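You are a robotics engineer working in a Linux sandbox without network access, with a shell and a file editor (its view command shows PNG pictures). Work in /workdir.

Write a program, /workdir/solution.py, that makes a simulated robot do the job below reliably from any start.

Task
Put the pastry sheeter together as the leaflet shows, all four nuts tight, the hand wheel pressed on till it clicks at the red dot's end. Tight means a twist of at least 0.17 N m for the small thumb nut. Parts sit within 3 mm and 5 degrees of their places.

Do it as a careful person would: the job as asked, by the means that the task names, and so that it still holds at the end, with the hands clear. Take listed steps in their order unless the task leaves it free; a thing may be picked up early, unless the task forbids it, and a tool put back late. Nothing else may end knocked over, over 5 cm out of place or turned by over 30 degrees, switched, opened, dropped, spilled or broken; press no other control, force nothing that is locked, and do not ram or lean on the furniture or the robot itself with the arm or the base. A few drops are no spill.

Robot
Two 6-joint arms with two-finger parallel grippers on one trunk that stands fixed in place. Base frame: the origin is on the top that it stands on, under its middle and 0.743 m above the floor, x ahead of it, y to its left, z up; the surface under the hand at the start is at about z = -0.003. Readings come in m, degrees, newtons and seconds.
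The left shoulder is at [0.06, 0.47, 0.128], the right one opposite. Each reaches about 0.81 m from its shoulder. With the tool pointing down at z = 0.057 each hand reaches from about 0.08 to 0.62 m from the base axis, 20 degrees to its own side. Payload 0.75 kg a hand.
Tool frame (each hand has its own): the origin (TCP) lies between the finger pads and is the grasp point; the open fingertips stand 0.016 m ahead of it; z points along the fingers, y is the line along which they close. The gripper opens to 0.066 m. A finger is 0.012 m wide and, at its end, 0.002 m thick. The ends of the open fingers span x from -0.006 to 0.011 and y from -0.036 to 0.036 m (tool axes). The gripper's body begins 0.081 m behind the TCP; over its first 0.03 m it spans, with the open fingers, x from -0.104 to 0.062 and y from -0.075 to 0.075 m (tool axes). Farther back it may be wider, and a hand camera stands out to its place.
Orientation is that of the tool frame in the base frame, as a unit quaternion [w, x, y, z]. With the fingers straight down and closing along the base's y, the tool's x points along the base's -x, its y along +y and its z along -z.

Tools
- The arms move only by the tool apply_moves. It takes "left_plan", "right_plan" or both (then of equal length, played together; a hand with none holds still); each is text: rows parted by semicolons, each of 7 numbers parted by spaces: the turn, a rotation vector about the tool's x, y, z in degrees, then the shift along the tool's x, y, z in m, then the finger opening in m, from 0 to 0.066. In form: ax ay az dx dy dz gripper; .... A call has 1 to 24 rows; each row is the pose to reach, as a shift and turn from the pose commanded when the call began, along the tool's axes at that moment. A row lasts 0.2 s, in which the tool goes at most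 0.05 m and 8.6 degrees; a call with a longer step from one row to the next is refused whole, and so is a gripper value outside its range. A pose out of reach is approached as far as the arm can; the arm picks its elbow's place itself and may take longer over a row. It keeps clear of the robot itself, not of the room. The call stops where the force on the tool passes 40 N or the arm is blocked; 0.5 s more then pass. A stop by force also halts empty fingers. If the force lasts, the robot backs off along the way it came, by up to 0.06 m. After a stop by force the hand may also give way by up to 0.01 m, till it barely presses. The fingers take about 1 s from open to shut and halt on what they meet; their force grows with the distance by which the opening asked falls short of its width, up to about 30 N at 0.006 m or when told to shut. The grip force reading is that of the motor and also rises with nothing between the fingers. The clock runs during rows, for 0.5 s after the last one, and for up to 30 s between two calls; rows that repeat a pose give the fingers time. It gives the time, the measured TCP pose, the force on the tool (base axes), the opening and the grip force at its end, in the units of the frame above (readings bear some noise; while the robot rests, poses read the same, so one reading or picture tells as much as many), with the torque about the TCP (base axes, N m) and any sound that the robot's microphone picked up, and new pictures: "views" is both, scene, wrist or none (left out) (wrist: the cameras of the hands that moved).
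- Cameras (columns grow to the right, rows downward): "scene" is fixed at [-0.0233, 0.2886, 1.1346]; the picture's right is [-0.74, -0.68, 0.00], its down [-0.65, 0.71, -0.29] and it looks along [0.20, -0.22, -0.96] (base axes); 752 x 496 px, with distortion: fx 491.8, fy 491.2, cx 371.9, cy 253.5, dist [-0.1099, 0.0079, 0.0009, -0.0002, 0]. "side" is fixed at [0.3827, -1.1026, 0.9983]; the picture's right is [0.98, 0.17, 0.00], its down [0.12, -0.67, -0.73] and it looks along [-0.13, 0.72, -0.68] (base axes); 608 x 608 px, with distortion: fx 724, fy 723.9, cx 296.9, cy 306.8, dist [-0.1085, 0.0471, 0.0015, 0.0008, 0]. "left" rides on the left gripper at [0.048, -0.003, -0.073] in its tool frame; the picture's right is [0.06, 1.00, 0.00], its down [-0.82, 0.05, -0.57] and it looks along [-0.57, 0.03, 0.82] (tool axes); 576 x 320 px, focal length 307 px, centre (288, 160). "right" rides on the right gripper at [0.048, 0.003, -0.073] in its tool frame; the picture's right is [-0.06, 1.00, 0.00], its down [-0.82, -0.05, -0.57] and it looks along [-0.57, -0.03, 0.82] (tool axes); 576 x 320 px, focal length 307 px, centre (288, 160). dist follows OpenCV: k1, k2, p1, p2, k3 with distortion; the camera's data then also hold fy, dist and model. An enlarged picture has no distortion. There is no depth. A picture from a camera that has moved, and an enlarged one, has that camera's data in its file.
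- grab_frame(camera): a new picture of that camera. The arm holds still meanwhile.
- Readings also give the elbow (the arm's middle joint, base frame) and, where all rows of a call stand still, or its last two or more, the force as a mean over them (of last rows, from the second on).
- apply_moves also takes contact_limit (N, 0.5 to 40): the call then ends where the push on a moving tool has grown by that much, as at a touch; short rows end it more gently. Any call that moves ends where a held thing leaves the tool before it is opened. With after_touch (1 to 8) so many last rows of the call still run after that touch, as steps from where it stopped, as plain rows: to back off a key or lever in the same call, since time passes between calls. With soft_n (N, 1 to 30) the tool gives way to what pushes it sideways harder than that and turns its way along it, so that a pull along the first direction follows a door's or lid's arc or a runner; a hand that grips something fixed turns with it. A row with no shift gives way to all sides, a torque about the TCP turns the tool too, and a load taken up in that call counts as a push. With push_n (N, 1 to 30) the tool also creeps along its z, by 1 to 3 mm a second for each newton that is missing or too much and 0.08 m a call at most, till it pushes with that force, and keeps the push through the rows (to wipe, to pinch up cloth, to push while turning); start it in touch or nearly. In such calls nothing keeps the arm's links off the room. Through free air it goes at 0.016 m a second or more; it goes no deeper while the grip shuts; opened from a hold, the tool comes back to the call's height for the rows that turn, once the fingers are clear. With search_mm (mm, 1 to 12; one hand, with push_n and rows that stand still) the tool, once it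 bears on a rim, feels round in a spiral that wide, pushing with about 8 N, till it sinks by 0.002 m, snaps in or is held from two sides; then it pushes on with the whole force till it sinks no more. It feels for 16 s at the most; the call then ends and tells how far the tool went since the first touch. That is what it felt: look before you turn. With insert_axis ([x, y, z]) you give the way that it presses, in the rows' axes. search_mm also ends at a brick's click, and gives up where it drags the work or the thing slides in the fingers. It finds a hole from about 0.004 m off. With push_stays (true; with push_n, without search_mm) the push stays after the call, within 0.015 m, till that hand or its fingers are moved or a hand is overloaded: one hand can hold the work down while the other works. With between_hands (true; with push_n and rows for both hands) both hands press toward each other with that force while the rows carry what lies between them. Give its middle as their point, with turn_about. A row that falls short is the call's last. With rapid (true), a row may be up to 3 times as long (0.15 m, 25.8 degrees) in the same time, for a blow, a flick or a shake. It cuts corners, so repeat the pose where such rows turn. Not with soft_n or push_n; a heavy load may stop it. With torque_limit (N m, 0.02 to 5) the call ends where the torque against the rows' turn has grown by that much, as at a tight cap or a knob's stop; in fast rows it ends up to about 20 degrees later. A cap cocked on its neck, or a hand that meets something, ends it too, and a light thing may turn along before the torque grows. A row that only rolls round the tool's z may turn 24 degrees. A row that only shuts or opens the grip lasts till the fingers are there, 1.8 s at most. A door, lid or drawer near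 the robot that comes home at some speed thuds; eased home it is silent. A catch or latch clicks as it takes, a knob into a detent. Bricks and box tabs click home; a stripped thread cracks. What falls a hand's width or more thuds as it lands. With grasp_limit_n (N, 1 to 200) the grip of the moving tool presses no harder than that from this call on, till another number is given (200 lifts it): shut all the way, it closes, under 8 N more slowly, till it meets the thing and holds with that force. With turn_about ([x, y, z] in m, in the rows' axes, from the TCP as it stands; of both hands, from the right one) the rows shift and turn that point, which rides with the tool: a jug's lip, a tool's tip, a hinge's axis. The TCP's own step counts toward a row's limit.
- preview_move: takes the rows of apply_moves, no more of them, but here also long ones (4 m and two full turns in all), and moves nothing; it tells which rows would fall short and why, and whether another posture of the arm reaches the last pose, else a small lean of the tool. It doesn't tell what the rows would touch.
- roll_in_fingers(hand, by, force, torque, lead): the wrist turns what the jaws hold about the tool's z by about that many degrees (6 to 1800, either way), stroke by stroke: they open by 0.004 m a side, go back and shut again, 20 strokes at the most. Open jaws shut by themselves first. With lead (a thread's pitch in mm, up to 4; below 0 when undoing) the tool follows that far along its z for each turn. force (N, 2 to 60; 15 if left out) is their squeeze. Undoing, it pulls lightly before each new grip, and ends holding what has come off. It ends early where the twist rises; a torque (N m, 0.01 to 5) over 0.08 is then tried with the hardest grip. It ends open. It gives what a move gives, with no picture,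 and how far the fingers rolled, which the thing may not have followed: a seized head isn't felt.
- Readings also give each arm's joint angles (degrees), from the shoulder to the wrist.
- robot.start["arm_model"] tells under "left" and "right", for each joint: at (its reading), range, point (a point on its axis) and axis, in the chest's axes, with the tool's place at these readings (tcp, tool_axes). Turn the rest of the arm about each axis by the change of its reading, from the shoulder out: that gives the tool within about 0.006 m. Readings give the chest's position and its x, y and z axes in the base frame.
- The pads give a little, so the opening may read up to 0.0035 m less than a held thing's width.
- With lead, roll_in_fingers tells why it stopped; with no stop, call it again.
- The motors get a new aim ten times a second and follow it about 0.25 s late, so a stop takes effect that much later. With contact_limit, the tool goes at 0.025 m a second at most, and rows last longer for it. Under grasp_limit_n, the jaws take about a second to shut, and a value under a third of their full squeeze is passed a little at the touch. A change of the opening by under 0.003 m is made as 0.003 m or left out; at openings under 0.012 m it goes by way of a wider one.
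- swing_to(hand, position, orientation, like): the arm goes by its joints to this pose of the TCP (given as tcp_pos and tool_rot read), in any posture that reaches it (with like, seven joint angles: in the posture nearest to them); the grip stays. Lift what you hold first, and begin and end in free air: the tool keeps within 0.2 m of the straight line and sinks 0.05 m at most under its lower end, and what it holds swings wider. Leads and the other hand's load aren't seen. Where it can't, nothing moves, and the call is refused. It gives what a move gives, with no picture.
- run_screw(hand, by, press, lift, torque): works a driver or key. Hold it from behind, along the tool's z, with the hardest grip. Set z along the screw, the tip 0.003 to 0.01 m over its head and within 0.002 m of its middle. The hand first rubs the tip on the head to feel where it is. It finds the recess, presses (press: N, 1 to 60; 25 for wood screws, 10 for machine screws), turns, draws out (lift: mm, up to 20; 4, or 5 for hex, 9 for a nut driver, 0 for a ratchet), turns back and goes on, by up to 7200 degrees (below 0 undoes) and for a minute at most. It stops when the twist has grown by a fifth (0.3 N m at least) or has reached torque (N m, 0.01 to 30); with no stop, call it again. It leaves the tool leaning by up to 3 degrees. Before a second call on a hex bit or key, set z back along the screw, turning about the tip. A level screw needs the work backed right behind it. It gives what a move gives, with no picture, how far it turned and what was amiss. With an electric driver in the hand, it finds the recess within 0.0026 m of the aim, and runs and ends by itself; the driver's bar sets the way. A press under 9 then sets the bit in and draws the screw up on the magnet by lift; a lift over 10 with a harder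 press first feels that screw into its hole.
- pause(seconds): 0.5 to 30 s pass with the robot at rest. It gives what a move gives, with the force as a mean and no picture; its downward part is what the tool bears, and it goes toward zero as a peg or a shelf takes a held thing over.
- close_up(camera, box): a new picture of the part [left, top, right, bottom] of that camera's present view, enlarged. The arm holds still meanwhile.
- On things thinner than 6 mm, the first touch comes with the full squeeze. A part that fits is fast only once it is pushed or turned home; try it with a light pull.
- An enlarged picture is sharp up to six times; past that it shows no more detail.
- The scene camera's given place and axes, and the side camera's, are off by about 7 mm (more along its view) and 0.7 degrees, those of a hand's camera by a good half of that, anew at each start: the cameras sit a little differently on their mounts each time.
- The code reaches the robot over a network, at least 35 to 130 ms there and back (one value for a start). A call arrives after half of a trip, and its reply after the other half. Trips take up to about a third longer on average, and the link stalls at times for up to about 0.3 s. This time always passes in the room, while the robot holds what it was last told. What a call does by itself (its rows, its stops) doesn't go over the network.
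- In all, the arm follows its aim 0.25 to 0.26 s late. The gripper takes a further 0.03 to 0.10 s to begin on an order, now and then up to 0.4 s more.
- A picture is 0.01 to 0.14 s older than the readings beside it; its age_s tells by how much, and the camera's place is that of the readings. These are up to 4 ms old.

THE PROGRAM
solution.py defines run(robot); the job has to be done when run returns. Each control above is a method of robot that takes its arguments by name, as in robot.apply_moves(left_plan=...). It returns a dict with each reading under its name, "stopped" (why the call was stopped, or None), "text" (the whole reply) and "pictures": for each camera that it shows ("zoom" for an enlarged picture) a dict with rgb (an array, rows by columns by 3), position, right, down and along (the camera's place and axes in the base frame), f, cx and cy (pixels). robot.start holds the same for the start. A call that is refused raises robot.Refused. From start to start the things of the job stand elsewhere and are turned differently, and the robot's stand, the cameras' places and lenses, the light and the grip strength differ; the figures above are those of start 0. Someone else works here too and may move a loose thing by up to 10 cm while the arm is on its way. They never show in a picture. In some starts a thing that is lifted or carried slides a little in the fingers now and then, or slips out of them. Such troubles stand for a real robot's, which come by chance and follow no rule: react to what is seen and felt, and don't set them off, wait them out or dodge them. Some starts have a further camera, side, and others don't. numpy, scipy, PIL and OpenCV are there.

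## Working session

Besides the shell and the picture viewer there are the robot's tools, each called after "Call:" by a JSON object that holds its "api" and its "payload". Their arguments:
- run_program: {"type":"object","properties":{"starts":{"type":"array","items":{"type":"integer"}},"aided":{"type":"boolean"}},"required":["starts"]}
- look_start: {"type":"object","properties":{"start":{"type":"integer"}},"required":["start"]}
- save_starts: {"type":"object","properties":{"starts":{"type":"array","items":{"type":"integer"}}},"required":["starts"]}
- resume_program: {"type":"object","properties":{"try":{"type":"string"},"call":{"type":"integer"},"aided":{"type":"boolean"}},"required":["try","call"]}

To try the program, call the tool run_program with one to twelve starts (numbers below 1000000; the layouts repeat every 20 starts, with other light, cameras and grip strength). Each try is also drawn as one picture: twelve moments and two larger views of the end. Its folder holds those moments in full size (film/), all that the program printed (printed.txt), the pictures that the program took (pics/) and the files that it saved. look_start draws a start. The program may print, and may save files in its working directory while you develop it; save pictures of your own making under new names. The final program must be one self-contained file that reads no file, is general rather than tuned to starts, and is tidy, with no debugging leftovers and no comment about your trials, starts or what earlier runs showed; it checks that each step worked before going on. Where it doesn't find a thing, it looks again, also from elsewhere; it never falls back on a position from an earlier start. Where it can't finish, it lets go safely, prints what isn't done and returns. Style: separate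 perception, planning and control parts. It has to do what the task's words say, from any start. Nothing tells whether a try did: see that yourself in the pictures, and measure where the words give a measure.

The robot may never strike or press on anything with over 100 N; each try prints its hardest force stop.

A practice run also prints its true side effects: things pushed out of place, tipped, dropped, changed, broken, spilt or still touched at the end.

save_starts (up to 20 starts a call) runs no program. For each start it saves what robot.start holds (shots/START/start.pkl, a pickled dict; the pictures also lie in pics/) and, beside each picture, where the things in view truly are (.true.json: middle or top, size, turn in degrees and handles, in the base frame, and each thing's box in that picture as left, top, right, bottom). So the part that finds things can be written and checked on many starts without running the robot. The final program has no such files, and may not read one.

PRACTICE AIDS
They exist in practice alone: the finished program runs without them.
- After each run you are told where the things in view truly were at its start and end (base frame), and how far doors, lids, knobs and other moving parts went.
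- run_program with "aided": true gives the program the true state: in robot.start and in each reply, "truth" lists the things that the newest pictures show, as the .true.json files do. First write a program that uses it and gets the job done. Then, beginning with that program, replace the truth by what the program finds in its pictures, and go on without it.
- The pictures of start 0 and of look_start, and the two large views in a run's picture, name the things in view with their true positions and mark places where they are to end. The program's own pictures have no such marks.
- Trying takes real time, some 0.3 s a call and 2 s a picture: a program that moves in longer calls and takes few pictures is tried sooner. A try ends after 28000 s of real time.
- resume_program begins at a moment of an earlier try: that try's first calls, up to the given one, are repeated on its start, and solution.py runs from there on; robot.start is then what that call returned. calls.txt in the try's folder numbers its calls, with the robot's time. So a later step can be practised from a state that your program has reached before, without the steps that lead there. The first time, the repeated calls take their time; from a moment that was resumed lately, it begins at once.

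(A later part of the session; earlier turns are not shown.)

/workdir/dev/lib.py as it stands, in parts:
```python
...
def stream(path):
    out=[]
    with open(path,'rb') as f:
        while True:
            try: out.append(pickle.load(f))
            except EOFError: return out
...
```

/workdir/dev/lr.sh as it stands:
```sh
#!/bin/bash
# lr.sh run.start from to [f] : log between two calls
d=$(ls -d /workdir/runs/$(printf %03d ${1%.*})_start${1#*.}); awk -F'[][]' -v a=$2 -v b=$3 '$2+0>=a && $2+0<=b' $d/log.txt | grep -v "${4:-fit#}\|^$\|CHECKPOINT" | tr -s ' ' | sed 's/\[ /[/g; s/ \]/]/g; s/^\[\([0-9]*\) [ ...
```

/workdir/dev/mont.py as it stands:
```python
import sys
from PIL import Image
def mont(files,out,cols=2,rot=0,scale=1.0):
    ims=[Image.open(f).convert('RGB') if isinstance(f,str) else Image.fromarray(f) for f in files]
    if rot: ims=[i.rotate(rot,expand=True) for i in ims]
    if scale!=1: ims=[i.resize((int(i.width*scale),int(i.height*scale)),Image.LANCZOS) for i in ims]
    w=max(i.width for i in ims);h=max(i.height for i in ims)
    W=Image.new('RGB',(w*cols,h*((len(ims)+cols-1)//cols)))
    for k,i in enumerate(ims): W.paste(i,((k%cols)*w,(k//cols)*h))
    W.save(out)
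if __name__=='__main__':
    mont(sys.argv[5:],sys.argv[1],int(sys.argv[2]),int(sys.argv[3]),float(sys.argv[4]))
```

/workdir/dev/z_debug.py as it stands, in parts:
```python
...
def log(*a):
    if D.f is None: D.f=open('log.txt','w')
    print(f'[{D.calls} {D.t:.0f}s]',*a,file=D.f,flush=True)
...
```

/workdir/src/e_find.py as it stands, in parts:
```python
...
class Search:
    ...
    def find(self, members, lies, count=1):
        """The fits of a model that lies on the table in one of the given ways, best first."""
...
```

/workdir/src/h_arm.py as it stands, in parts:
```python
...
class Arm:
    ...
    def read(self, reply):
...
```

View /workdir/dev/m.png

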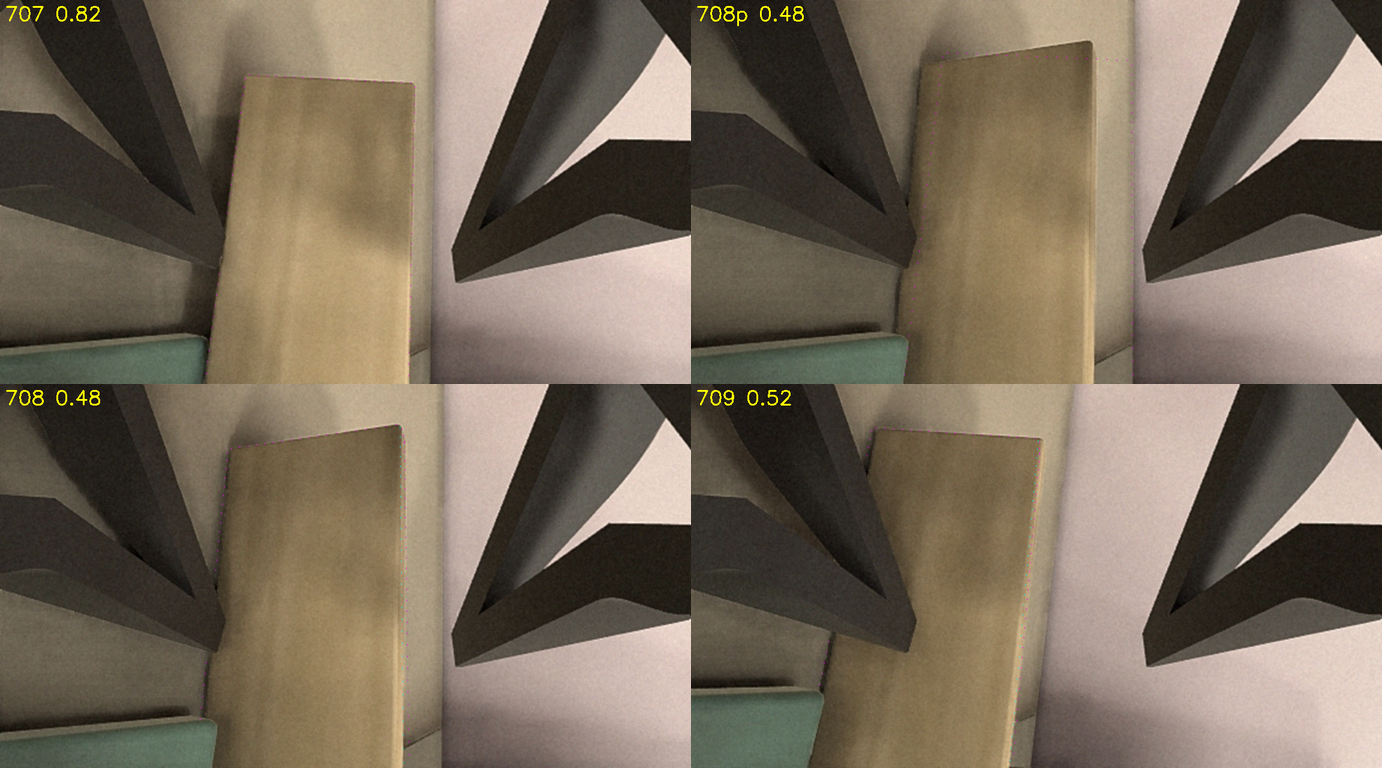

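```bash
cd /workdir && cat src/f_eyes.py
```

```text
FRAME_SEEN = 0.33   # the least score of a true fit of the frame in a hand's camera


def turning_step(shape):
    return 360 / round(shape.radius / (0.65 * MM) + 2)


def lying_doubt(thing, millimetres):
    """The covariance of a thing on the table whose place is known this well."""
    degrees = min(7, 0.7 * millimetres * MM / thing.shape.radius / DEG)
    if thing.propped:
        tilt = 1.5 * millimetres
        return carried(inverse(thing.where) @ shift(thing.middle), spread((tilt, tilt, degrees), millimetres))
    doubt = carried(pose(thing.where[:3, :3].T), spread((0.7, 0.7, degrees), (millimetres, millimetres, 1.5)))
    return doubt + spread({"wheel": (8, 4, 0), "guard": (3, 0, 0)}.get(thing.kind, 0), 0)


def propped_up(picture, thing, screens):
    """The same thing as it would be if it rested on what is next to it."""
    sight = picture.camera[:3, 3] - thing.middle
    other = replace(thing, where=shift(7 * MM * sight / sight[2]) @ thing.where, doubt=3.0, propped=True)
    other.where = locate([picture], [(thing.shape, SAME)], other.where, lying_doubt(other, 6), screens, count=6).where
    return other


def upside_down(thing):
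    return replace(thing, where=thing.where @ turn(EX, 180, thing.shape.middle))


def face_of(thing):
    part = PARTS[thing.kind]
    return int(np.argmax([max((face @ twin)[2, :3] @ thing.where[2, :3] for twin in part.twins) for face in part.faces]))


def certainty(fit, picture, shape, screens):
    """From 0 to 1: is the thing that a model has been fitted to truly of that kind?"""
    return (fit.score + fit.closure) / 2 * colour_agreement(picture, hues(picture), shape, fit.where, screens)


def tell_rollers_apart(picture, white, steel, screens):
    """Gives the white roller the place of the brighter one; tells whether the difference is plain."""
    shades = [main_shade(picture, hues(picture), white.shape, roller.where, screens) for roller in (white, steel)]
    contrast = shades[0][0] - shades[1][0] if all(shades) else 0
    if contrast < 0:
        white.where, steel.where = steel.where, white.where
    return abs(contrast) > 0.1


def shows_hollow(picture, pan):
    """The pan has the same outline either way up, but only its inside shows creases."""
    xs, ys = (np.arange(5 * MM - half, half - 5 * MM, 0.5 * MM) for half in pan.shape.high[:2])
    points = pan.top + xs[:, None, None] * pan.where[:3, 0] + ys[:, None] * pan.where[:3, 1]
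    shades = np.log(picture.sample(picture.tones, picture.pixels(points))[..., 0] + 10)
    return any(np.abs(np.median(rows[4:] - 2 * rows[2:-2] + rows[:-4], 1)).max() > 0.055 for rows in (shades, shades.T))


def shows_collar(picture, nut):
    """The face that a nut's knurled body turns upward is blank round the hole, unless it has the collar."""
    ring = np.linspace(0.5, 0.85, 9)[:, None] * np.exp(1j * DEG * np.arange(0, 360, 6)) * nut.shape.high[0]
    height = nut.shape.high[2] * (0.25 if face_of(nut) else 1)
    points = moved(nut.where, np.dstack([ring.real, ring.imag, np.full(ring.shape, height)]))
    shades = np.log(picture.sample(picture.tones, picture.pixels(points))[..., 0] + 10)
    return np.quantile(np.ptp(shades, axis=0), 0.7) > 0.12


def right_way_up(picture, thing):
    """Turns over a thing whose outline has been fitted the wrong way up."""
    upright, is_flat = thing.where[2, 2] > 0, abs(thing.where[2, 2]) > 0.9
    is_mistaken = (thing.kind == "pan" and shows_hollow(picture, thing) != upright
                   or thing.kind == "nut" and is_flat and shows_collar(picture, thing) == upright)
    return upside_down(thing) if is_mistaken else thing


class Eyes:
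    """Keeps the world up to date from the fixed cameras and those of the hands."""
    TABLE = (-0.14, 0.9), (-0.62, 0.62)

    def __init__(self, robot, world, arms):
        self.robot, self.world, self.arms = robot, world, arms
        self.corrections = {name: SAME for name in ("scene", "side") if name in robot.start["pictures"]}

    def whole(self, name, camera=None):
        return Picture(self.robot.grab_frame(camera=name)["pictures"][name], camera)

    def enlarged(self, name, wide, low, high):
        size = wide.size * np.clip(((high - low) / wide.size).max(), 0.17, 0.999)
        low = np.clip((low + high - size) / 2, 0, wide.size - size - 0.01)
        reply = self.robot.close_up(camera=name, box=np.r_[low, low + size].tolist())
        return Picture(reply["pictures"]["zoom"], wide.camera)

    def hand_picture(self, arm):
        return self.whole(arm.hand, arm.tool @ arm.mount)

    def close_to(self, arm, wide, points, margin):
        pixels = wide.pixels(points)
        return self.enlarged(arm.hand, wide, pixels.min(0) - margin, pixels.max(0) + margin)

    def overview(self, name="scene"):
        """A search of the table as a fixed camera sees it, the robot itself ruled out."""
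        wide = self.whole(name)
        wide.camera = self.corrections[name] @ wide.told
        pictures = [wide]
        for corner in itertools.product((0, 0.32, 0.64), repeat=2):
            grid = wide.size * (corner + np.array(list(itertools.product(np.linspace(0, 0.36, 6), repeat=2))))
            if (np.abs(wide.on_level(grid, 0)[:, :2] - (0.31, 0)) < (0.41, 0.58)).all(1).any():
                pictures.append(self.enlarged(name, wide, grid[0], grid[-1]))
        return self.search(plan_view(pictures, *self.TABLE, self.world.level))

    def survey(self, arm, point):
        """The same for the table round a point, as a hand's camera sees it."""
        return self.search(plan_view([self.hand_picture(arm)], *(point[:2, None] + (-0.17, 0.17)), self.world.level))

    def search(self, view):
        search = Search(view, self.world.level)
        for shape, where, _ in fixtures():
            search.rule_out(shape, where)
        for arm in self.arms.values():
            search.rule_out(arm_shape(arm.hand, arm.joints, 30), SAME)
            search.rule_out(hand_at(arm.width), arm.tool)
        return search

    def find_frame(self):
        """Finds the leaflet and the frame, and from that the kit's size, roughly."""
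        world = self.world
        for name in 2 * list(self.corrections):
            search = self.overview(name)
            score, size, where = search.find_with_size("leaflet", spun([turn(EZ, -15)], 1.5, 30))
            if score > 0.15:
                world.leaflet = Thing("leaflet", shape_of("leaflet", size), where, 10)
                search.rule_out(world.leaflet.shape, where)
            score, size, where = search.find_with_size("frame", spun([SAME], 5, 180))
            if score > 0.2:
                world.kit = Kit(size)
                world.frame = Thing("frame", world.kit.shape("frame"), where)
                return search.view
        raise Setback("the frame is nowhere to be seen")

    def true_up(self, name, search):
        """Corrects a fixed camera's pose by the frame, whose place the hands have measured."""
        where = self.world.frame.where
        doubt = carried(inverse(where) @ search.view.camera, spread(0.6, 6))
        fit = locate([search.view], self.world.assembly(), where, doubt)
        if fit.score > 0.2:
            self.corrections[name] = where @ inverse(fit.where)

    def is_gone(self, search, thing):
        """Whether a thing's place is in plain view without the thing."""
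        fit = fit_edges([search.view], [(thing.shape, SAME)], thing.where, lying_doubt(thing, 3), reaches=(6, 4, 2))
        covered = silhouette(search.view, thing.shape, thing.where) > 0
        return (covered.any() and search.taken[covered].mean() < 0.2
                and fit.closure * colour_agreement(search.view, search.shades, thing.shape, fit.where) < 0.1)

    def on_stand(self, search, kind):
        """Finds a stand together with the parts that it bears; the stand comes last."""
        kit = self.world.kit
        places = {name: kit.sized(T) for name, T in STANDS[kind].items() if self.world.missing(name)} | {kind: SAME}
        first = next(iter(places.values()))
        members = [(kit.shape(name), inverse(first) @ T) for name, T in places.items()]
        for fit in search.find(members, spun([first], turning_step(members[0][0])))[:2]:
            if fit.score > 0.2:
                where = search.grounded(fit.where @ inverse(first), SAME)
                yield [Thing(name, kit.shape(name), where @ T) for name, T in places.items()]

    def on_table(self, search, kind, faces, count):
        """Things that may be of this kind and lie on one of these faces, the likeliest first."""
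        kit, found = self.world.kit, []
        shape = kit.shape(kind)
        for face in faces:
            lie = kit.lie(kind, face)
            span = 360 / sum(angle_between((lie @ twin)[2, :3], lie[2, :3]) < 1 for twin in kit.twins(kind))
            found += [(fit.score, Thing(kind, shape, search.grounded(fit.where, lie)))
                      for fit in search.find([(shape, SAME)], spun([lie], turning_step(shape), span), count)]
        return [thing for score, thing in sorted(found, key=lambda entry: -entry[0]) if score > 0.2]

    def lies_near(self, pictures, kind, point, screens):
        """For each of its faces, the likeliest way for a part to lie on it near a point."""
        level, half = self.world.level, self.world.kit.shape(kind).radius + 0.035
        search = Search(plan_view(pictures, *(point[:2, None] + (-half, half)), level, half / 170), level)
        for shape, where, _ in screens:
            search.rule_out(shape, where)
        return [thing for face in PARTS[kind].faces for thing in self.on_table(search, kind, [face], 0)[:1]]

    def candidates(self, search, kind, any_face, tried):
        """Groups of things that may hold a missing part of this kind, the likeliest first.

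        The places that have been tried are left out, and new ones added."""
        world = self.world
        stand = next((name for name, parts in STANDS.items() if kind in parts), None)
        if stand and not any(thing.kind == stand for thing in world.stands):
            yield from self.on_stand(search, stand)
        for thing in self.on_table(search, kind, PARTS[kind].faces[:None if any_face else 1], world.missing(kind)):
            is_new = all(np.linalg.norm(thing.middle - place) > 0.015 + 0.4 * thing.shape.radius for place in tried)
            if is_new and world.has_room_for(thing, 12 * MM):
                tried.append(thing.middle)
                yield [thing]

    def screens(self, picture, arm, but):
        other = self.arms[OTHER[arm.hand]]
        screens = [(hand_at(other.width), other.tool, 3 * MM)] + fingers_in(picture, arm)
        if other.held not in (but, None):
            screens.append((other.held.shape, other.tool @ other.hold, 3 * MM))
        return screens + [(shape, where, 0.0) for shape, where, _ in self.world.bodies(but)]

    def pictures_of(self, arm, things):
        wide = self.hand_picture(arm)
        margin = 0.025 * wide.f / gap(wide.camera, things[0].where)[0]
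        close = self.close_to(arm, wide, np.vstack([moved(t.where, t.shape.points) for t in things]), margin)
        return wide, close, self.screens(wide, arm, things[0])

    def identify(self, arms, things):
        """Checks that a stand and its parts are about where they are thought to be, and
        gives them at their true poses. Each of the arms looks from another side."""
        first = things[0]
        for arm in arms:
            wide, close, screens = self.pictures_of(arm, things)
            members = [(thing.shape, inverse(first.where) @ thing.where) for thing in things]
            fit = locate([close], members, first.where, lying_doubt(first, 9), screens, count=6)
            if certainty(fit, wide, first.shape, screens) < 0.3:
                continue
            correction = levelled(fit.where, first.where) @ inverse(first.where)
            for thing in things:
                thing.where, thing.doubt = correction @ thing.where, 2.0
            if things[1].kind == "steel roller" and not tell_rollers_apart(wide, *things[:2], screens):
                continue
            for thing in things[:-1]:
                around = screens + [(other.shape, other.where, 0.0) for other in things if other is not thing]
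                thing.where = locate([close], [(thing.shape, SAME)], thing.where, lying_doubt(thing, 2), around).where
                if thing.kind == "steel roller":
                    self.is_turned_round(close, thing, thing.where, around)
            return things
        return []

    def recognise(self, arms, thing):
        """The same for a part on the table, which may lie on any of its faces. One view will do
        for a part that plainly lies as usual; else two must agree."""
        merits, certainties, best = {}, {}, None
        for count, arm in enumerate(arms):
            wide, close, screens = self.pictures_of(arm, [thing])
            if not best or max(certainties[best]) < 0.2:
                options = self.lies_near([wide, close], thing.kind, thing.middle, screens) + [replace(thing)]
                options += [propped_up(close, option, screens) for option in options
                            if self.world.room_round(option) < 6 * MM]
                merits = {option: 0.04 * (face_of(option) == 0) for option in options}
                certainties = {option: [] for option in options}
            for option in merits:
                fit = locate([close], [(option.shape, SAME)], option.where, lying_doubt(option, option.doubt), screens)
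                option.where, option.doubt = fit.where if option.propped else levelled(fit.where, option.where), 2.0
                fit.score -= 0.1 * option.propped
                sure = certainty(fit, wide, option.shape, screens) * self.world.has_room_for(option, 5 * MM)
                merits[option] += 0.75 * fit.score + 0.25 * fit.closure + 0.2 * np.log(fit.count + 1) - (sure < 0.2)
                certainties[option].append(sure)
            best = max(merits, key=merits.get)
            is_plain = face_of(best) == 0 and not best.propped and min(certainties[best]) > 0.45 and all(
                merits[best] > merit + 0.12 for option, merit in merits.items() if face_of(option))
            ayes = sum(sure > 0.3 for sure in certainties[best])
            if is_plain or ayes > 1:
                return [right_way_up(close, best)]
            if count and not ayes:
                break
        return []

    def is_turned_round(self, picture, roller, where, screens):
        """Weighs up which of the steel roller's ends is the long one, and corrects its pose."""
        kit = self.world.kit
        screens = screens + [(kit.shape("white roller"), where, -2 * MM)]
        for (side, T), (length, end) in itertools.product(zip((1, -1), HALF_TURN), ((1, "long end"), (-1, "short end"))):
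            fit = fit_edges([picture], [(kit.shape(end), SAME)], where @ T, spread(0.2, 0.3), screens, reaches=(3, 2))
            roller.proof += side * length * fit.score
        if roller.proof >= 0:
            return False
        roller.where, roller.proof = roller.where @ HALF_TURN[1], -roller.proof
        return True

    def sight(self, arm, thing, last):
        """Where a loose thing is by this arm's reckoning, from close by."""
        picture = self.hand_picture(arm)
        screens = self.screens(picture, arm, thing)
        fit = locate([picture], [(thing.shape, SAME)], thing.where, lying_doubt(thing, 3), screens, last=last)
        if certainty(fit, picture, thing.shape, screens) < 0.22:
            self.world.forget(thing)
            raise Setback(f"the {thing.kind} is not where it was")
        if thing.kind == "steel roller" and self.is_turned_round(picture, thing, fit.where, screens):
            raise Setback("the steel roller lies the other way round")
        return fit.where

    def sight_offered(self, arm, giver, last):
        """The same for what the other hand holds out, whose fingers may hide most of it."""
        picture, thing = self.hand_picture(arm), giver.held
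        members = [(thing.shape, SAME), (finger_shape(round(giver.width / MM)), inverse(giver.hold))]
        fit = locate([picture], members, thing.where, spread(2, 3), fingers_in(picture, arm), last=last)
        if fit.score < 0.2:
            raise Setback(f"the {thing.kind} is not seen in the other hand")
        return fit.where

    def sight_frame(self, arm, pictures, prior, millimetres):
        """Where the frame is by this arm's reckoning."""
        screens = self.screens(pictures[0], arm, self.world.frame)
        if arm.held:
            screens.append((arm.held.shape, arm.tool @ arm.hold, 0.5 * MM))
        doubt = carried(inverse(prior) @ arm.tool, spread(0.22 * millimetres, millimetres))
        return locate(pictures, self.world.assembly(), prior, doubt, screens, count=2, most=40)


@dataclass(eq=False)
class Belief:
    where: np.ndarray
    doubt: np.ndarray
    score: float = 0.0
    rest: np.ndarray = None     # the step that the last view put down to the camera's place
    count: int = 0              # of the edge points in that view


def seat_beliefs(place, farthest):
    """A part is taken to be in its place unless a picture speaks clearly for its having stuck on the way."""
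    return [Belief(place, spread(0.7, 0.6))] + [Belief(shift(far * EZ) @ place, spread(3, 1.5), -0.12)
                                                for far in np.arange(4 * MM, farthest + 6 * MM, 5 * MM)]


@dataclass(eq=False)
class View:
    """A picture of a part, and what may hide it."""
    picture: Picture
    shape: Shape
    screens: list

    @staticmethod
    def bias(picture, where):
        return depth_doubt(picture, where, 0.01) + spread(0.4, 0.2)

    def refine(self, belief, slack=0, origin=SAME, unsure=0):
        """A belief in the light of this picture. The belief may count from an origin, whose
        error adds the covariance unsure to that of the part."""
        prior = origin @ belief.where
        doubt = belief.doubt + unsure + self.bias(self.picture, prior)
        fit = locate([self.picture], [(self.shape, SAME)], prior, doubt, self.screens, slack=slack)
        stiffness = np.linalg.inv(doubt)
        pull, gain = stiffness @ to_step(inverse(prior) @ fit.where), belief.doubt @ stiffness
        return Belief(belief.where @ from_step(belief.doubt @ pull),
                      belief.doubt - gain @ (doubt - fit.covariance) @ gain.T,
                      belief.score + fit.score - 0.002 * fit.strain ** 2, np.dot(unsure, pull), fit.count)


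class Watch:
    """The camera of a hand at rest, trained on the frame. All poses here are in the frame."""

    def __init__(self, eyes, arm):
        self.eyes, self.arm, self.world = eyes, arm, eyes.world
        frame, wide = self.world.frame, eyes.hand_picture(arm)
        close = eyes.close_to(arm, wide, moved(frame.where, frame.shape.points), 5)
        fit = eyes.sight_frame(arm, [wide, close], frame.where, 2.5)
        if fit.score < FRAME_SEEN:
            self.world.frame_is_sure = False
            raise Setback("the frame is not where it was")
        self.wide = wide.taken_from(inverse(fit.where) @ wide.camera)

    def look(self, thing, where, screens):
        """A view of a part that is about here, trued up by the frame beside it."""
        picture = self.eyes.close_to(self.arm, self.wide, moved(where, thing.shape.points), 25)
        screens, rest = screens + fingers_in(picture, self.arm), self.world.assembly(but=thing)
        nudge = fit_edges([picture], rest, SAME, spread((0.03, 0.03, 0.3), (0.5, 0.5, 0.2)),
                          screens + [(thing.shape, where, 2 * MM)])
        if nudge.strain > 1.5:
            self.wide = self.wide.taken_from(inverse(nudge.where) @ self.wide.camera)
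            self.world.frame.where = levelled(self.world.frame.where @ nudge.where, self.world.frame.where)
        return View(picture.taken_from(inverse(nudge.where) @ picture.camera), thing.shape,
                    screens + [(shape, T, 0.0) for shape, T in rest])

    def examine(self, thing, beliefs, screens):
        """Tries some beliefs of where a part sits; tells whether it is seen as one of them has it."""
        view = self.look(thing, thing.where, screens)
        tried = [view.refine(belief, belief.doubt) for belief in beliefs]
        best = max(tried, key=lambda belief: belief.score * min(1, belief.count / (0.7 * tried[0].count + 1)))
        if best.score > 0.27:
            thing.where = best.where
        return best.score > 0.27
```

```bash
cd /workdir && cat > dev/t55.py <<'E'
import glob,re,sys,numpy as np
np.set_printoptions(precision=1,suppress=True)
R=[]
for d in sorted(sum((glob.glob(f'/workdir/runs/{int(a):03d}_*') for a in sys.argv[1:]),[])):
    L=open(d+'/log.txt').read().split('\n'); cur=None
    for l in L:
        if 'PLAN pick up' in l or 'PLAN take over' in l: cur=[]; head=l; take='take over' in l
        elif cur is not None and 'fit#' in l: cur.append(np.array(l.split('[')[-1].rstrip(']').split(),float))
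        elif cur is not None and ('PICKED' in l or 'SETBACK' in l):
            ok='PICKED' in l; c=np.array(cur[take:len(cur)-ok]); cur=None
            if len(c)>1:
                dd=c-c[0]; a=np.linalg.norm(dd[:,:3],axis=1).max(); m=np.linalg.norm(dd[:,3:],axis=1).max()
                R.append((a,m,ok,len(c),d.split('/')[-1],head[:60],l[l.find(']'):][:50]))
A=np.array([r[:4] for r in R if r[2]],float); print(len(A),np.quantile(A,[.5,.9,.99,1],axis=0))
for r in R:
    if r[0]>6 or r[1]>7 or not r[2]: print(np.array(r[:2]),*r[2:])
E
python3 dev/t55.py 55 56 57 58
```

```text
958 [[ 0.3  0.6  1.   5. ]
 [ 2.5  2.   1.   7. ]
 [12.3  6.5  1.   9. ]
 [29.6 10.3  1.  11. ]]
[12.   0.7] True 5 055_start56 [1031 1462s] PLAN pick up: nut right lean 0 drop 0 span 0 at ]  PICKED nut w=21.1/22.3 off [-0.1  0.3  0.  -0.5
[16.   1.3] True 7 055_start56 [1195 1851s] PLAN pick up: nut right lean 0 drop 0 span 0 at ]  PICKED nut w=21.3/22.3 off [-0.1  0.7 -0.   0.8
[12.2  0.9] True 5 055_start56 [1350 2200s] PLAN pick up: nut right lean 0 drop 0 span 0 at ]  PICKED nut w=21.1/22.3 off [ 0.  -0.4 -0.  -0.3
[7.4 2.3] True 7 055_start56 [1508 2579s] PLAN pick up: wheel right lean 5 drop 0 span 0  ]  PICKED wheel w=10.3/11.9 off [ 0.1  0.1  0.2 -0
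[1.  5.1] False 9 055_start58 [1432 2455s] PLAN take over: wheel left lean 45 drop 0 span  ] SETBACK the hand does not get to the wheel
[13.2  7. ] True 6 055_start59 [1394 2259s] PLAN pick up: wheel right lean 36 drop 0 span 0 ]  PICKED wheel w=9.8/11.4 off [-1.7  0.4 -0.4  0.
[0.3 0.6] False 4 055_start68 [247 388s] PLAN pick up: brass bearing right lean 30 drop 0  ] SETBACK the brass bearing has slipped out of the
[0.2 0.4] False 10 055_start68 [267 420s] PLAN pick up: brass bearing right lean 7 drop 0 s ] SETBACK the hand does not get to the brass beari
[0.9 1.8] False 2 055_start69 [139 225s] PLAN pick up: pan left lean 15 drop 0 span 0 at [ ] SETBACK the pan is not where it was
[0.9 5. ] False 10 055_start69 [155 247s] PLAN pick up: pan left lean 30 drop 0 span 0 at [ ] SETBACK the hand does not get to the pan
[0.3 7.6] True 7 055_start71 [173 294s] PLAN pick up: pan right lean 0 drop 0 span 0 at [ ]  PICKED pan w=42.7/43.3 off [ 0.8 -0.8  0.   1.5
[1.2 8.4] False 7 055_start72 [844 1174s] PLAN take over: board right lean 42 drop 0 span  ] SETBACK the fingers did not close on the board a
[6.7 4.6] False 6 055_start72 [864 1199s] PLAN take over: board right lean 42 drop 0 span  ] SETBACK the fingers did not close on the board a
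[ 5.  10.6] False 6 055_start72 [883 1225s] PLAN take over: board right lean 34 drop 0 span  ] SETBACK the fingers did not close on the board a
[3.2 7.7] False 5 055_start72 [927 1297s] PLAN take over: board left lean 49 drop 0 span 0 ] SETBACK the fingers did not close on the board a
[3.6 6.3] False 6 055_start72 [943 1320s] PLAN take over: board left lean 49 drop 0 span 0 ] SETBACK the fingers did not close on the board a
[0.9 1.8] False 6 055_start72 [963 1348s] PLAN take over: board left lean 47 drop 0 span 0 ] SETBACK the fingers did not close on the board a
[1.1 0.8] False 5 055_start72 [983 1377s] PLAN take over: board left lean 46 drop 0 span 0 ] SETBACK the fingers did not close on the board a
[4.3 9.5] False 5 055_start72 [1001 1404s] PLAN take over: board left lean 38 drop 0 span  ] SETBACK the fingers did not close on the board a
[ 3.8 10.9] False 6 055_start72 [1045 1470s] PLAN take over: board left lean 35 drop 0 span  ] SETBACK the fingers did not close on the board a
[6.7 1. ] True 4 055_start73 [931 1212s] PLAN pick up: nut right lean 30 drop 0 span 0 at ]  PICKED nut w=23.5/24.3 off [-0.1 -0.4  0.1 -0.7
[1.6 7.4] True 8 055_start74 [149 258s] PLAN pick up: pan left lean 8 drop 0 span 0 at [  ]  PICKED pan w=43.9/44.6 off [ 1.  -0.  -0.8 -1.3
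[5.2 3. ] False 4 056_start57 [760 977s] PLAN pick up: guard left lean 8 drop 0 span 0 at  ] SETBACK the guard is not where it was
[6.8 0.6] True 8 056_start57 [1385 2171s] PLAN pick up: nut left lean 0 drop 0 span 0 at  ]  PICKED nut w=21.6/22.4 off [ 0.  -0.3  0.  -1.1
[0.7 0.6] False 4 056_start63 [478 610s] PLAN pick up: black bearing right lean 38 drop 0  ] SETBACK the black bearing has slipped out of the
[8.6 0.9] True 6 056_start64 [992 1453s] PLAN pick up: nut right lean 0 drop 0 span 0 at  ]  PICKED nut w=21.8/22.4 off [-0.  -0.2 -0.  -1.1
[8.  0.5] True 6 056_start64 [1018 1501s] PLAN pick up: nut left lean 0 drop 0 span 0 at  ]  PICKED nut w=21.8/22.4 off [-0.  -0.  -0.  -1.9
[9.2 0.7] True 6 056_start65 [825 1101s] PLAN pick up: nut right lean 0 drop 0 span 0 at  ]  PICKED nut w=20.2/21.0 off [-0.3  0.1 -0.   0.4
[11.6  0.4] True 5 056_start65 [945 1403s] PLAN pick up: nut right lean 0 drop 0 span 0 at  ]  PICKED nut w=19.8/21.0 off [ 0.   0.1 -0.  -0. 
[12.   0.7] True 8 056_start65 [1086 1736s] PLAN pick up: nut left lean 0 drop 0 span 0 at  ]  PICKED nut w=20.2/21.0 off [ 0.3  0.4  0.  -1.3
[10.7  0.6] True 6 056_start65 [1213 2028s] PLAN pick up: nut right lean 0 drop 0 span 0 at ]  PICKED nut w=20.2/21.0 off [-0.1  0.  -0.   0.1
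[13.6  0.8] True 6 056_start65 [1240 2074s] PLAN pick up: nut left lean 0 drop 0 span 0 at  ]  PICKED nut w=20.2/21.0 off [ 0.2  0.6  0.   0. 
[6.8 4.4] True 4 056_start67 [768 992s] PLAN pick up: guard left lean 0 drop 0 span 0 at  ]  PICKED guard w=2.7/4.0 off [-0.   0.9 -0.2 -1.3
[18.6  1.7] True 10 056_start67 [1357 2239s] PLAN pick up: nut left lean 15 drop 0 span 0 at ]  PICKED nut w=21.4/22.6 off [ 0.3  0.6  0.1 -2.2
[9.6 0.5] True 6 056_start70 [1370 2170s] PLAN pick up: nut right lean 15 drop 0 span 0 a ]  PICKED nut w=23.7/24.4 off [-0.2  1.5 -0.1 -1.9
[15.9  0.8] True 10 056_start70 [1505 2478s] PLAN pick up: nut right lean 38 drop 0 span 0 a ]  PICKED nut w=23.7/24.4 off [-0.1  2.5 -0.1  0.1
[0.5 7.2] True 6 056_start75 [145 253s] PLAN pick up: pan left lean 15 drop 0 span 0 at [ ]  PICKED pan w=46.1/46.4 off [-0.2 -0.4 -0.9  0.3
[12.   0.6] True 9 056_start75 [1359 2306s] PLAN pick up: nut right lean 30 drop 0 span 0 a ]  PICKED nut w=22.0/22.8 off [-0.1 -1.  -0.1 -0.6
[1.4 0.9] False 3 056_start75 [1528 2696s] PLAN pick up: wheel right lean 28 drop 0 span 0 ] SETBACK the wheel is not where it was
[1.2 0.7] False 2 056_start75 [1550 2754s] PLAN pick up: wheel right lean 30 drop 0 span 0 ] SETBACK the wheel is not where it was
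[29.6  3.3] True 5 056_start75 [1567 2806s] PLAN pick up: wheel right lean 30 drop 0 span 0 ]  PICKED wheel w=10.7/12.2 off [-0.8  0.1 -0.  -0
[0.3 0.4] False 4 057_start76 [205 339s] PLAN pick up: brass bearing right lean 0 drop 0 s ] SETBACK the brass bearing has slipped out of the
[0.2 0.5] False 4 057_start76 [354 523s] PLAN pick up: steel roller left lean 6 drop 0 spa ] SETBACK the steel roller has slipped out of the 
[0.2 0.6] False 4 057_start76 [868 1155s] PLAN pick up: bar right lean 0 drop 0 span 0 at  ] SETBACK the bar has slipped out of the fingers
[14.4  0.7] True 5 057_start76 [948 1263s] PLAN pick up: nut right lean 0 drop 0 span 0 at  ]  PICKED nut w=21.5/22.3 off [-0.2  0.1 -0.  -0.2
[20.6  2. ] True 6 057_start76 [1076 1589s] PLAN pick up: nut right lean 0 drop 0 span 0 at ]  PICKED nut w=21.5/22.3 off [ 0.1 -1.  -0.   0.6
[8.3 0.6] True 6 057_start76 [1105 1642s] PLAN pick up: nut left lean 0 drop 0 span 0 at  ]  PICKED nut w=21.5/22.3 off [0.1 0.5 0.  0.1 0.1
[11.8  1.2] True 7 057_start76 [1236 1985s] PLAN pick up: nut right lean 0 drop 0 span 0 at ]  PICKED nut w=21.1/22.3 off [-0.3 -0.2 -0.   0.3
[8.  0.6] True 7 057_start77 [1372 2106s] PLAN pick up: nut left lean 0 drop 0 span 0 at  ]  PICKED nut w=21.7/22.4 off [-0.4  0.   0.  -1.6
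[0.2 0.5] False 5 057_start79 [243 368s] PLAN pick up: brass bearing right lean 15 drop 0  ] SETBACK the brass bearing has slipped out of the
[11.2  3.7] True 4 057_start79 [1472 2304s] PLAN pick up: wheel right lean 35 drop 0 span 0 ]  PICKED wheel w=9.8/11.4 off [-0.5  1.9  0.2  0.
[6.7 0.9] True 6 057_start89 [1084 1511s] PLAN pick up: nut left lean 22 drop 0 span 0 at ]  PICKED nut w=23.2/24.6 off [-0.2 -0.5  0.1 -1.7
[0.3 0.3] False 4 057_start91 [480 598s] PLAN pick up: white roller left lean 0 drop 0 spa ] SETBACK the white roller has slipped out of the 
[0.3 0.6] False 4 057_start91 [615 794s] PLAN pick up: white roller left lean 2 drop 0 spa ] SETBACK the white roller has slipped out of the 
[0.8 8. ] True 7 057_start92 [186 312s] PLAN pick up: pan left lean 0 drop 0 span 0 at [  ]  PICKED pan w=42.0/42.7 off [-0.1 -0.6 -0.2  0.4
[0.6 7.5] True 6 058_start37 [152 245s] PLAN pick up: pan left lean 8 drop 0 span 0 at [  ]  PICKED pan w=45.1/45.7 off [-0.2 -0.2  0.  -1.2
[15.2  8.4] False 9 058_start41 [725 991s] PLAN pick up: board left lean 65 drop 0 span 0 at ] SETBACK the hand does not get to the board
[ 8.5 10.6] False 11 058_start41 [747 1022s] PLAN pick up: board left lean 63 drop 0 span 0 a ] SETBACK the hand does not get to the board
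[8.4 5.3] True 9 058_start41 [772 1048s] PLAN pick up: board left lean 12 drop 0 span 0 a ]  PICKED board w=17.1/18.1 off [-0.1  0.1  0.1  0
[8.3 0.5] True 5 058_start41 [1001 1330s] PLAN pick up: nut right lean 8 drop 0 span 0 at ]  PICKED nut w=21.3/22.7 off [ 0.1 -0.3 -0.  -0.2
[0.4 0.8] False 11 058_start41 [1152 1684s] PLAN pick up: nut right lean 0 drop 0 span 0 at ] SETBACK the hand does not get to the nut
[7.9 0.3] True 4 058_start44 [889 1110s] PLAN pick up: nut right lean 0 drop 0 span 0 at  ]  PICKED nut w=21.6/22.4 off [-0.2  0.  -0.  -0.1
[8.9 0.7] True 6 058_start44 [1006 1386s] PLAN pick up: nut right lean 0 drop 0 span 0 at ]  PICKED nut w=21.6/22.4 off [ 0.2 -0.1 -0.  -0.5
[8.4 0.9] True 7 058_start44 [1034 1432s] PLAN pick up: nut left lean 0 drop 0 span 0 at  ]  PICKED nut w=21.6/22.4 off [-0.1  0.4  0.  -1.4
[11.1  0.7] True 4 058_start44 [1159 1712s] PLAN pick up: nut right lean 0 drop 0 span 0 at ]  PICKED nut w=21.6/22.4 off [-0.1 -0.1 -0.  -0.9
[7.6 0.5] True 4 058_start45 [1023 1486s] PLAN pick up: nut right lean 0 drop 0 span 0 at ]  PICKED nut w=19.9/21.0 off [ 0.4 -0.2 -0.   0.1
[12.6  0.9] True 10 058_start45 [1159 1813s] PLAN pick up: nut left lean 0 drop 0 span 0 at  ]  PICKED nut w=19.9/21.0 off [-0.2  0.1  0.  -0.1
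[12.7  0.5] True 5 058_start45 [1315 2157s] PLAN pick up: nut left lean 0 drop 0 span 0 at  ]  PICKED nut w=19.9/21.0 off [-0.3  0.7  0.  -0.6
[6.8 2. ] True 5 058_start49 [1099 1588s] PLAN pick up: nut left lean 22 drop 0 span 0 at ]  PICKED nut w=23.4/24.5 off [ 0.2 -0.2 -0.1 -1.3
[0.2 0.3] False 5 058_start50 [467 682s] PLAN pick up: blue block right lean 0 drop 0 span ] SETBACK the blue block has slipped out of the fi
[1.  8.4] False 11 058_start50 [859 1155s] PLAN pick up: board left lean 10 drop 0 span 0 a ] SETBACK the hand does not get to the board
[0.8 2.7] False 7 058_start50 [1050 1380s] PLAN pick up: bar right lean 0 drop 0 span 0 at ] SETBACK the bar has slipped out of the fingers
[7.  0.5] True 8 058_start68 [1318 2151s] PLAN pick up: nut right lean 7 drop 0 span 0 at ]  PICKED nut w=22.1/23.3 off [ 0.1  0.4  0.  -0.4
[ 1.5 10.3] True 7 058_start69 [147 224s] PLAN pick up: pan left lean 15 drop 0 span 0 at [ ]  PICKED pan w=49.0/49.9 off [ 1.  -2.8  0.  -5.2
[0.4 0.7] False 11 058_start69 [1125 1385s] PLAN pick up: nut right lean 22 drop 0 span 0 a ] SETBACK the hand does not get to the nut
[6.7 0.4] True 4 058_start83 [1350 2160s] PLAN pick up: nut left lean 0 drop 0 span 0 at  ]  PICKED nut w=23.6/24.4 off [ 0.2  0.2  0.   0.1
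```

```bash
cd /workdir && cat dev/t52.py; python3 dev/t52.py 58.41 1150 1192; echo; python3 dev/t52.py 58.50 860 900
```

```text
exec(open('/workdir/dev/lib.py').read())
for m in stream(rundir(sys.argv[1])+'/moves.pkl'):
    if int(sys.argv[2])<=m[0]<=int(sys.argv[3]): print(m[0],m[1][0],'want',m[3].round(1),'miss',(m[4]-m[3]).round(1),'lag',m[-1].round(1)[1:3])
1151 r want [ 49.5  35.3  49.    8.8  93.5 -70.2] miss [-0.   0.8 -1.1  0.1  0.7 -0.3] lag [-1.7  0.9]
1153 l want [  5.4 -37.5 118.4  -0.   99.1   5.4] miss [-1.  -0.2  0.   0.2  0.2 -0.9] lag [-0.5  0.2]
1157 r want [ 27.4  10.1 113.    0.   56.9 117.3] miss [ 0.1 -1.8  2.5  0.5 -1.3  0.3] lag [-2.2  2.8]
1159 r want [ 27.6  10.4 113.5  -0.3  56.1 117.9] miss [-0.2 -1.2  2.1  0.6 -0.9  0.4] lag [-1.6  1.3]
1161 r want [ 27.5  10.5 113.4  -0.1  56.3 117.5] miss [-0.1 -0.8  1.9 -0.  -0.9  0.3] lag [-1.2  1. ]
1163 r want [ 27.6  13.2 115.   -0.2  52.  117.6] miss [ 0.2 -0.5  0.7  0.  -0.2 -0.1] lag [-1.   0.7]
1165 r want [ 27.5  13.  115.2  -0.   51.8 117.4] miss [ 0.1 -0.4  0.6 -0.  -0.4  0.2] lag [-0.9  0.6]
1167 r want [ 27.5  14.5 115.9  -0.2  49.6 117.5] miss [-0.1 -0.4  1.5  0.1 -0.7 -0.4] lag [-0.8  1.3]
1169 r want [ 27.5  14.4 116.    0.   49.5 117.4] miss [ 0.2 -0.3  1.1 -0.1  0.1  0.4] lag [-0.7  0.3]
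1171 r want [ 27.5  14.5 115.9  -0.1  49.6 117.5] miss [ 0.1 -0.3  1.  -0.2 -0.   0.3] lag [-0.7  0.1]
1173 r want [ 27.5  14.5 115.8  -0.   49.8 117.4] miss [ 0.1 -0.4  1.1 -0.3 -0.2  0.4] lag [-0.6 -0. ]
1175 r want [ 27.5  14.4 116.   -0.   49.4 117.4] miss [-0.1 -0.2  0.8  0.2 -0.5 -0.2] lag [-0.6 -0.2]
1177 r want [ 27.4  14.5 116.   -0.   49.5 117.3] miss [-0.1 -0.3  0.8  0.2 -0.5 -0.2] lag [-0.6 -0.3]
1182 r want [ 27.4  10.3 112.6   0.   57.   72.3] miss [-0.2  0.   0.4 -0.1 -0.2  0.3] lag [-0.5 -0.4]
1184 r want [ 27.5  11.  112.8  -0.1  56.4  72.5] miss [ 0.1  0.1  0.1  0.   0.3 -0.1] lag [-0.5 -0.6]
1186 r want [ 27.5  13.6 114.3  -0.1  52.3  72.4] miss [ 0.   0.  -0.1  0.1  0.2 -0.2] lag [-0.6  0.2]
1188 r want [ 27.3  14.9 115.2   0.2  49.8  72.1] miss [ 0.1 -0.2  0.1 -0.1  0.1  0.3] lag [-0.6  0.3]
1191 r want [ 27.2  11.2 113.6   0.4  55.1  72. ] miss [-0.  -0.3  0.  -0.2  0.5 -0.1] lag [-1.8 -0.6]

860 r want [  5.4 -37.5 118.4  -0.   99.1   5.4] miss [ 0.2  0.2 -0.3 -0.2  0.3  0.2] lag [-0.4 -0.2]
862 l want [13.9 46.2 43.1 -0.6 80.7 93.2] miss [ 0.5  2.2 -4.6  0.2  2.3  0.4] lag [-0.5 -0.6]
864 l want [14.1 45.6 45.1 -1.2 79.  92.9] miss [ 0.3  1.  -2.7  0.1  1.1  0.4] lag [-2.9  1.3]
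866 l want [14.1 45.5 45.3 -1.1 78.8 93. ] miss [ 0.1  1.  -3.2  0.3  1.4 -0. ] lag [-3.3  1.6]
868 l want [14.1 46.8 47.  -1.1 76.1 93. ] miss [ 0.1  0.4 -1.6  0.1  0.3  0.1] lag [-1.6  1.9]
870 l want [13.8 46.9 46.8 -0.3 76.1 93. ] miss [ 0.2 -0.3 -1.1 -0.2  0.2  0.2] lag [-3.6  2.2]
872 l want [13.8 47.2 48.4 -0.4 73.9 93. ] miss [ 0.1 -0.6 -1.8  0.2  0.6 -0. ] lag [-1.6  2.4]
874 l want [13.8 48.  47.1 -0.3 74.7 92.9] miss [ 0.1 -1.  -1.1  0.2  0.4  0.1] lag [-1.5  2.5]
876 l want [13.8 48.  47.1 -0.3 74.6 92.9] miss [ 0.1 -0.8 -1.5  0.2  0.5 -0.2] lag [-1.3  2.7]
878 l want [13.7 48.5 46.2 -0.3 75.2 92.8] miss [ 0.1 -0.9 -1.3  0.2  0.6  0. ] lag [-1.2  2.8]
880 l want [14.  48.2 46.9 -1.1 74.5 93. ] miss [ 0.2 -0.8 -1.7 -0.   0.4  0.2] lag [-1.1  3. ]
882 l want [13.7 49.2 44.8 -0.3 76.  92.7] miss [ 0.1 -0.1 -2.9  0.2  0.9  0.2] lag [-0.9  1.7]
887 l want [ 14.4  46.3  42.9  -0.6  80.8 -86.3] miss [-0.2  1.5 -1.  -0.2  0.4 -0. ] lag [-0.9  3.2]
889 l want [ 14.2  49.4  37.7   0.   83.  -87. ] miss [ 0.   1.6 -2.5 -0.1  1.   0. ] lag [-1.4  2.2]
891 l want [ 14.1  49.6  37.3   0.3  83.3 -87. ] miss [-0.1  0.  -0.  -0.  -0.6 -0.1] lag [-3.8  4. ]
893 l want [ 14.1  49.6  41.7   0.2  78.5 -87.1] miss [-0.1  0.5 -0.2  0.  -0.1 -0.1] lag [-1.7  4. ]
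895 l want [ 14.3  50.4  40.1  -0.1  79.8 -86.9] miss [-0.1  0.4 -0.6  0.1  0.1  0. ] lag [-1.8  2.6]
897 l want [ 14.3  50.9  41.5  -0.1  77.9 -86.8] miss [-0.1  0.2  0.4 -0.2 -0.1  0.1] lag [-1.9  4.1]
899 l want [ 14.3  51.   41.3  -0.2  78.  -86.7] miss [-0.1 -0.  -1.2  0.1  0.7 -0.1] lag [-4.   2.7]
```

```bash
cd /workdir && cat > dev/t56.py <<'E'
exec(open('/workdir/dev/lib.py').read())
import glob
R=[]
for d in sorted(glob.glob('/workdir/runs/05[78]_*')):
    L=open(d+'/log.txt').read().split('\n')
    n=[int(l[1:].split()[0]) for l in L if 'PLAN pick up: nut' in l][0]
    for m in stream(d+'/moves.pkl'):
        if m[0]<n: R.append((m[3][2],m[-2][2],m[-3][2],m[-4][2],(m[4]-m[3])[2],m[-2][1],m[-3][1],m[-4][1]))
R=np.array(R)
for lo in range(10,160,10):
    s=(R[:,0]>=lo)&(R[:,0]<lo+10)
    if s.sum(): print(lo,s.sum(),'elbow lag +',np.quantile(R[s&(R[:,2]>0),1],[.1,.5,.9]).round(1) if (s&(R[:,2]>0)).any() else '', '-',np.quantile(R[s&(R[:,2]<0),1],[.1,.5,.9]).round(1) if (s&(R[:,2]<0)).any() else '','torque',R[s,3].mean().round(1),'miss',np.quantile(R[s,4],[.02,.1,.5,.9,.98]).round(1))
E
python3 dev/t56.py; python3 dev/t52.py 58.50 760 860 | grep " l " | tail -12; dev/lr.sh 58.50 700 830 | cut -c1-200 | grep -v " err "
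```

```text
793 l want [  9.5  24.9  87.    0.   68.  123.9] miss [ 0.2  0.2 -0.2 -0.2  0.   0.1] lag [-0.7  1.7]
795 l want [  9.5  24.8  87.1   0.   67.9 123.8] miss [ 0.2  0.1 -0.5 -0.1  0.5  0.3] lag [-2.4  1.8]
797 l want [  9.5  24.9  87.   -0.   68.  124. ] miss [ 0.1 -0.  -0.2 -0.1  0.1 -0.1] lag [-1.6  1.9]
800 l want [  9.6  23.   83.7  -0.1  73.2 124. ] miss [ 0.   0.2 -0.5 -0.   0.3 -0.1] lag [-2.4  0.6]
803 l want [71.6 13.4 99.8 -0.1 66.5 -9.2] miss [-0.5 -0.8  2.1 -0.2 -0.6 -0.4] lag [-0.8  0.8]
805 l want [ 71.7  15.2 101.3  -0.2  63.5  -9.1] miss [-0.  -0.5  1.  -0.5 -0.5  0.4] lag [-0.5  0.5]
806 l want [ 71.7  15.2 101.3  -0.2  63.5  -9.1] miss [ 0.  -0.2  0.9 -0.3  0.1 -0.1] lag [-0.4  0.2]
807 l want [ 71.7  15.2 101.3  -0.2  63.5  -9.1] miss [-0.  -0.1  1.   0.1 -0.3 -0.3] lag [-0.3 -0. ]
808 l want [ 71.7  15.2 101.3  -0.2  63.5  -9.1] miss [-0.  -0.   0.9  0.  -0.2 -0.3] lag [-0.3 -0.2]
811 l want [71.7 12.5 98.3 -0.5 68.7 -9.1] miss [-0.  -0.5  0.6 -0.  -0.1  0. ] lag [-1.7 -0.4]
812 l want [  5.4 -37.5 118.4  -0.   99.1   5.4] miss [-0.8  0.7 -0.4  0.4 -0.7 -0.7] lag [-0.6  0.7]
829 l want [66.4  5.  86.1 -8.9 72.2 24.4] miss [ 0.3 -0.  -0.1 -0.1  0.2  0.2] lag [-0.4 -0.6]
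700 PICKED black bearing w=2.0/2.5 off [.2 -.2 -.1 0 .2 -.9]
700 PLAN seat: black bearing left lean 0 drop 4 span 0 at [-.09 0 .09] .1s
705 WATCH from [18 -262 284]
732 SEATED black bearing [-.3 -0 -0 -.1 -.3 -.4] s=.68 ok=1 T[-.3 -.8 -.1 0]
733 PLAN pick up: black bearing right lean 7 drop 0 span 0 at [.5 -.43 0] .2s
750 PICKED black bearing w=2.0/2.5 off [.1 .1 .1 0 -.1 .6]
750 PLAN seat: black bearing right lean 7 drop 4 span 0 at [.09 0 .09] .1s
756 WATCH from [16 -236 195]
780 SEATED black bearing [-0 -.1 .1 .4 -.1 -.2] s=.63 ok=1 T[.3 .8 -.1 0]
781 PLAN pick up: board left lean 0 drop 0 span 0 at [.52 .39 0] 2.9s
801 PICKED board w=6.0/6.5 off [.2 .3 -.1 -.9 .1 1.4]
801 PLAN set down: board left lean 0 drop 0 span 0 at [.19 .09 0] 1.3s
811 PLAN pick up: board right lean 15 drop 0 span 0 at [.19 .09 0] .2s
826 PICKED board w=6.0/6.5 off [-.1 -0 -.1 1.4 -.1 -.7]
826 PLAN seat: board right lean 15 drop 7 span 0 at [0 .05 .01] .1sTraceback (most recent call last):
  File "/workdir/dev/t56.py", line 6, in <module>
    n=[int(l[1:].split()[0]) for l in L if 'PLAN pick up: nut' in l][0]
      ~~~~~~~~~~~~~~~~~~~~~~~~~~~~~~~~~~~~~~~~~~~~~~~~~~~~~~~~~~~~~~^^^
IndexError: list index out of range
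```

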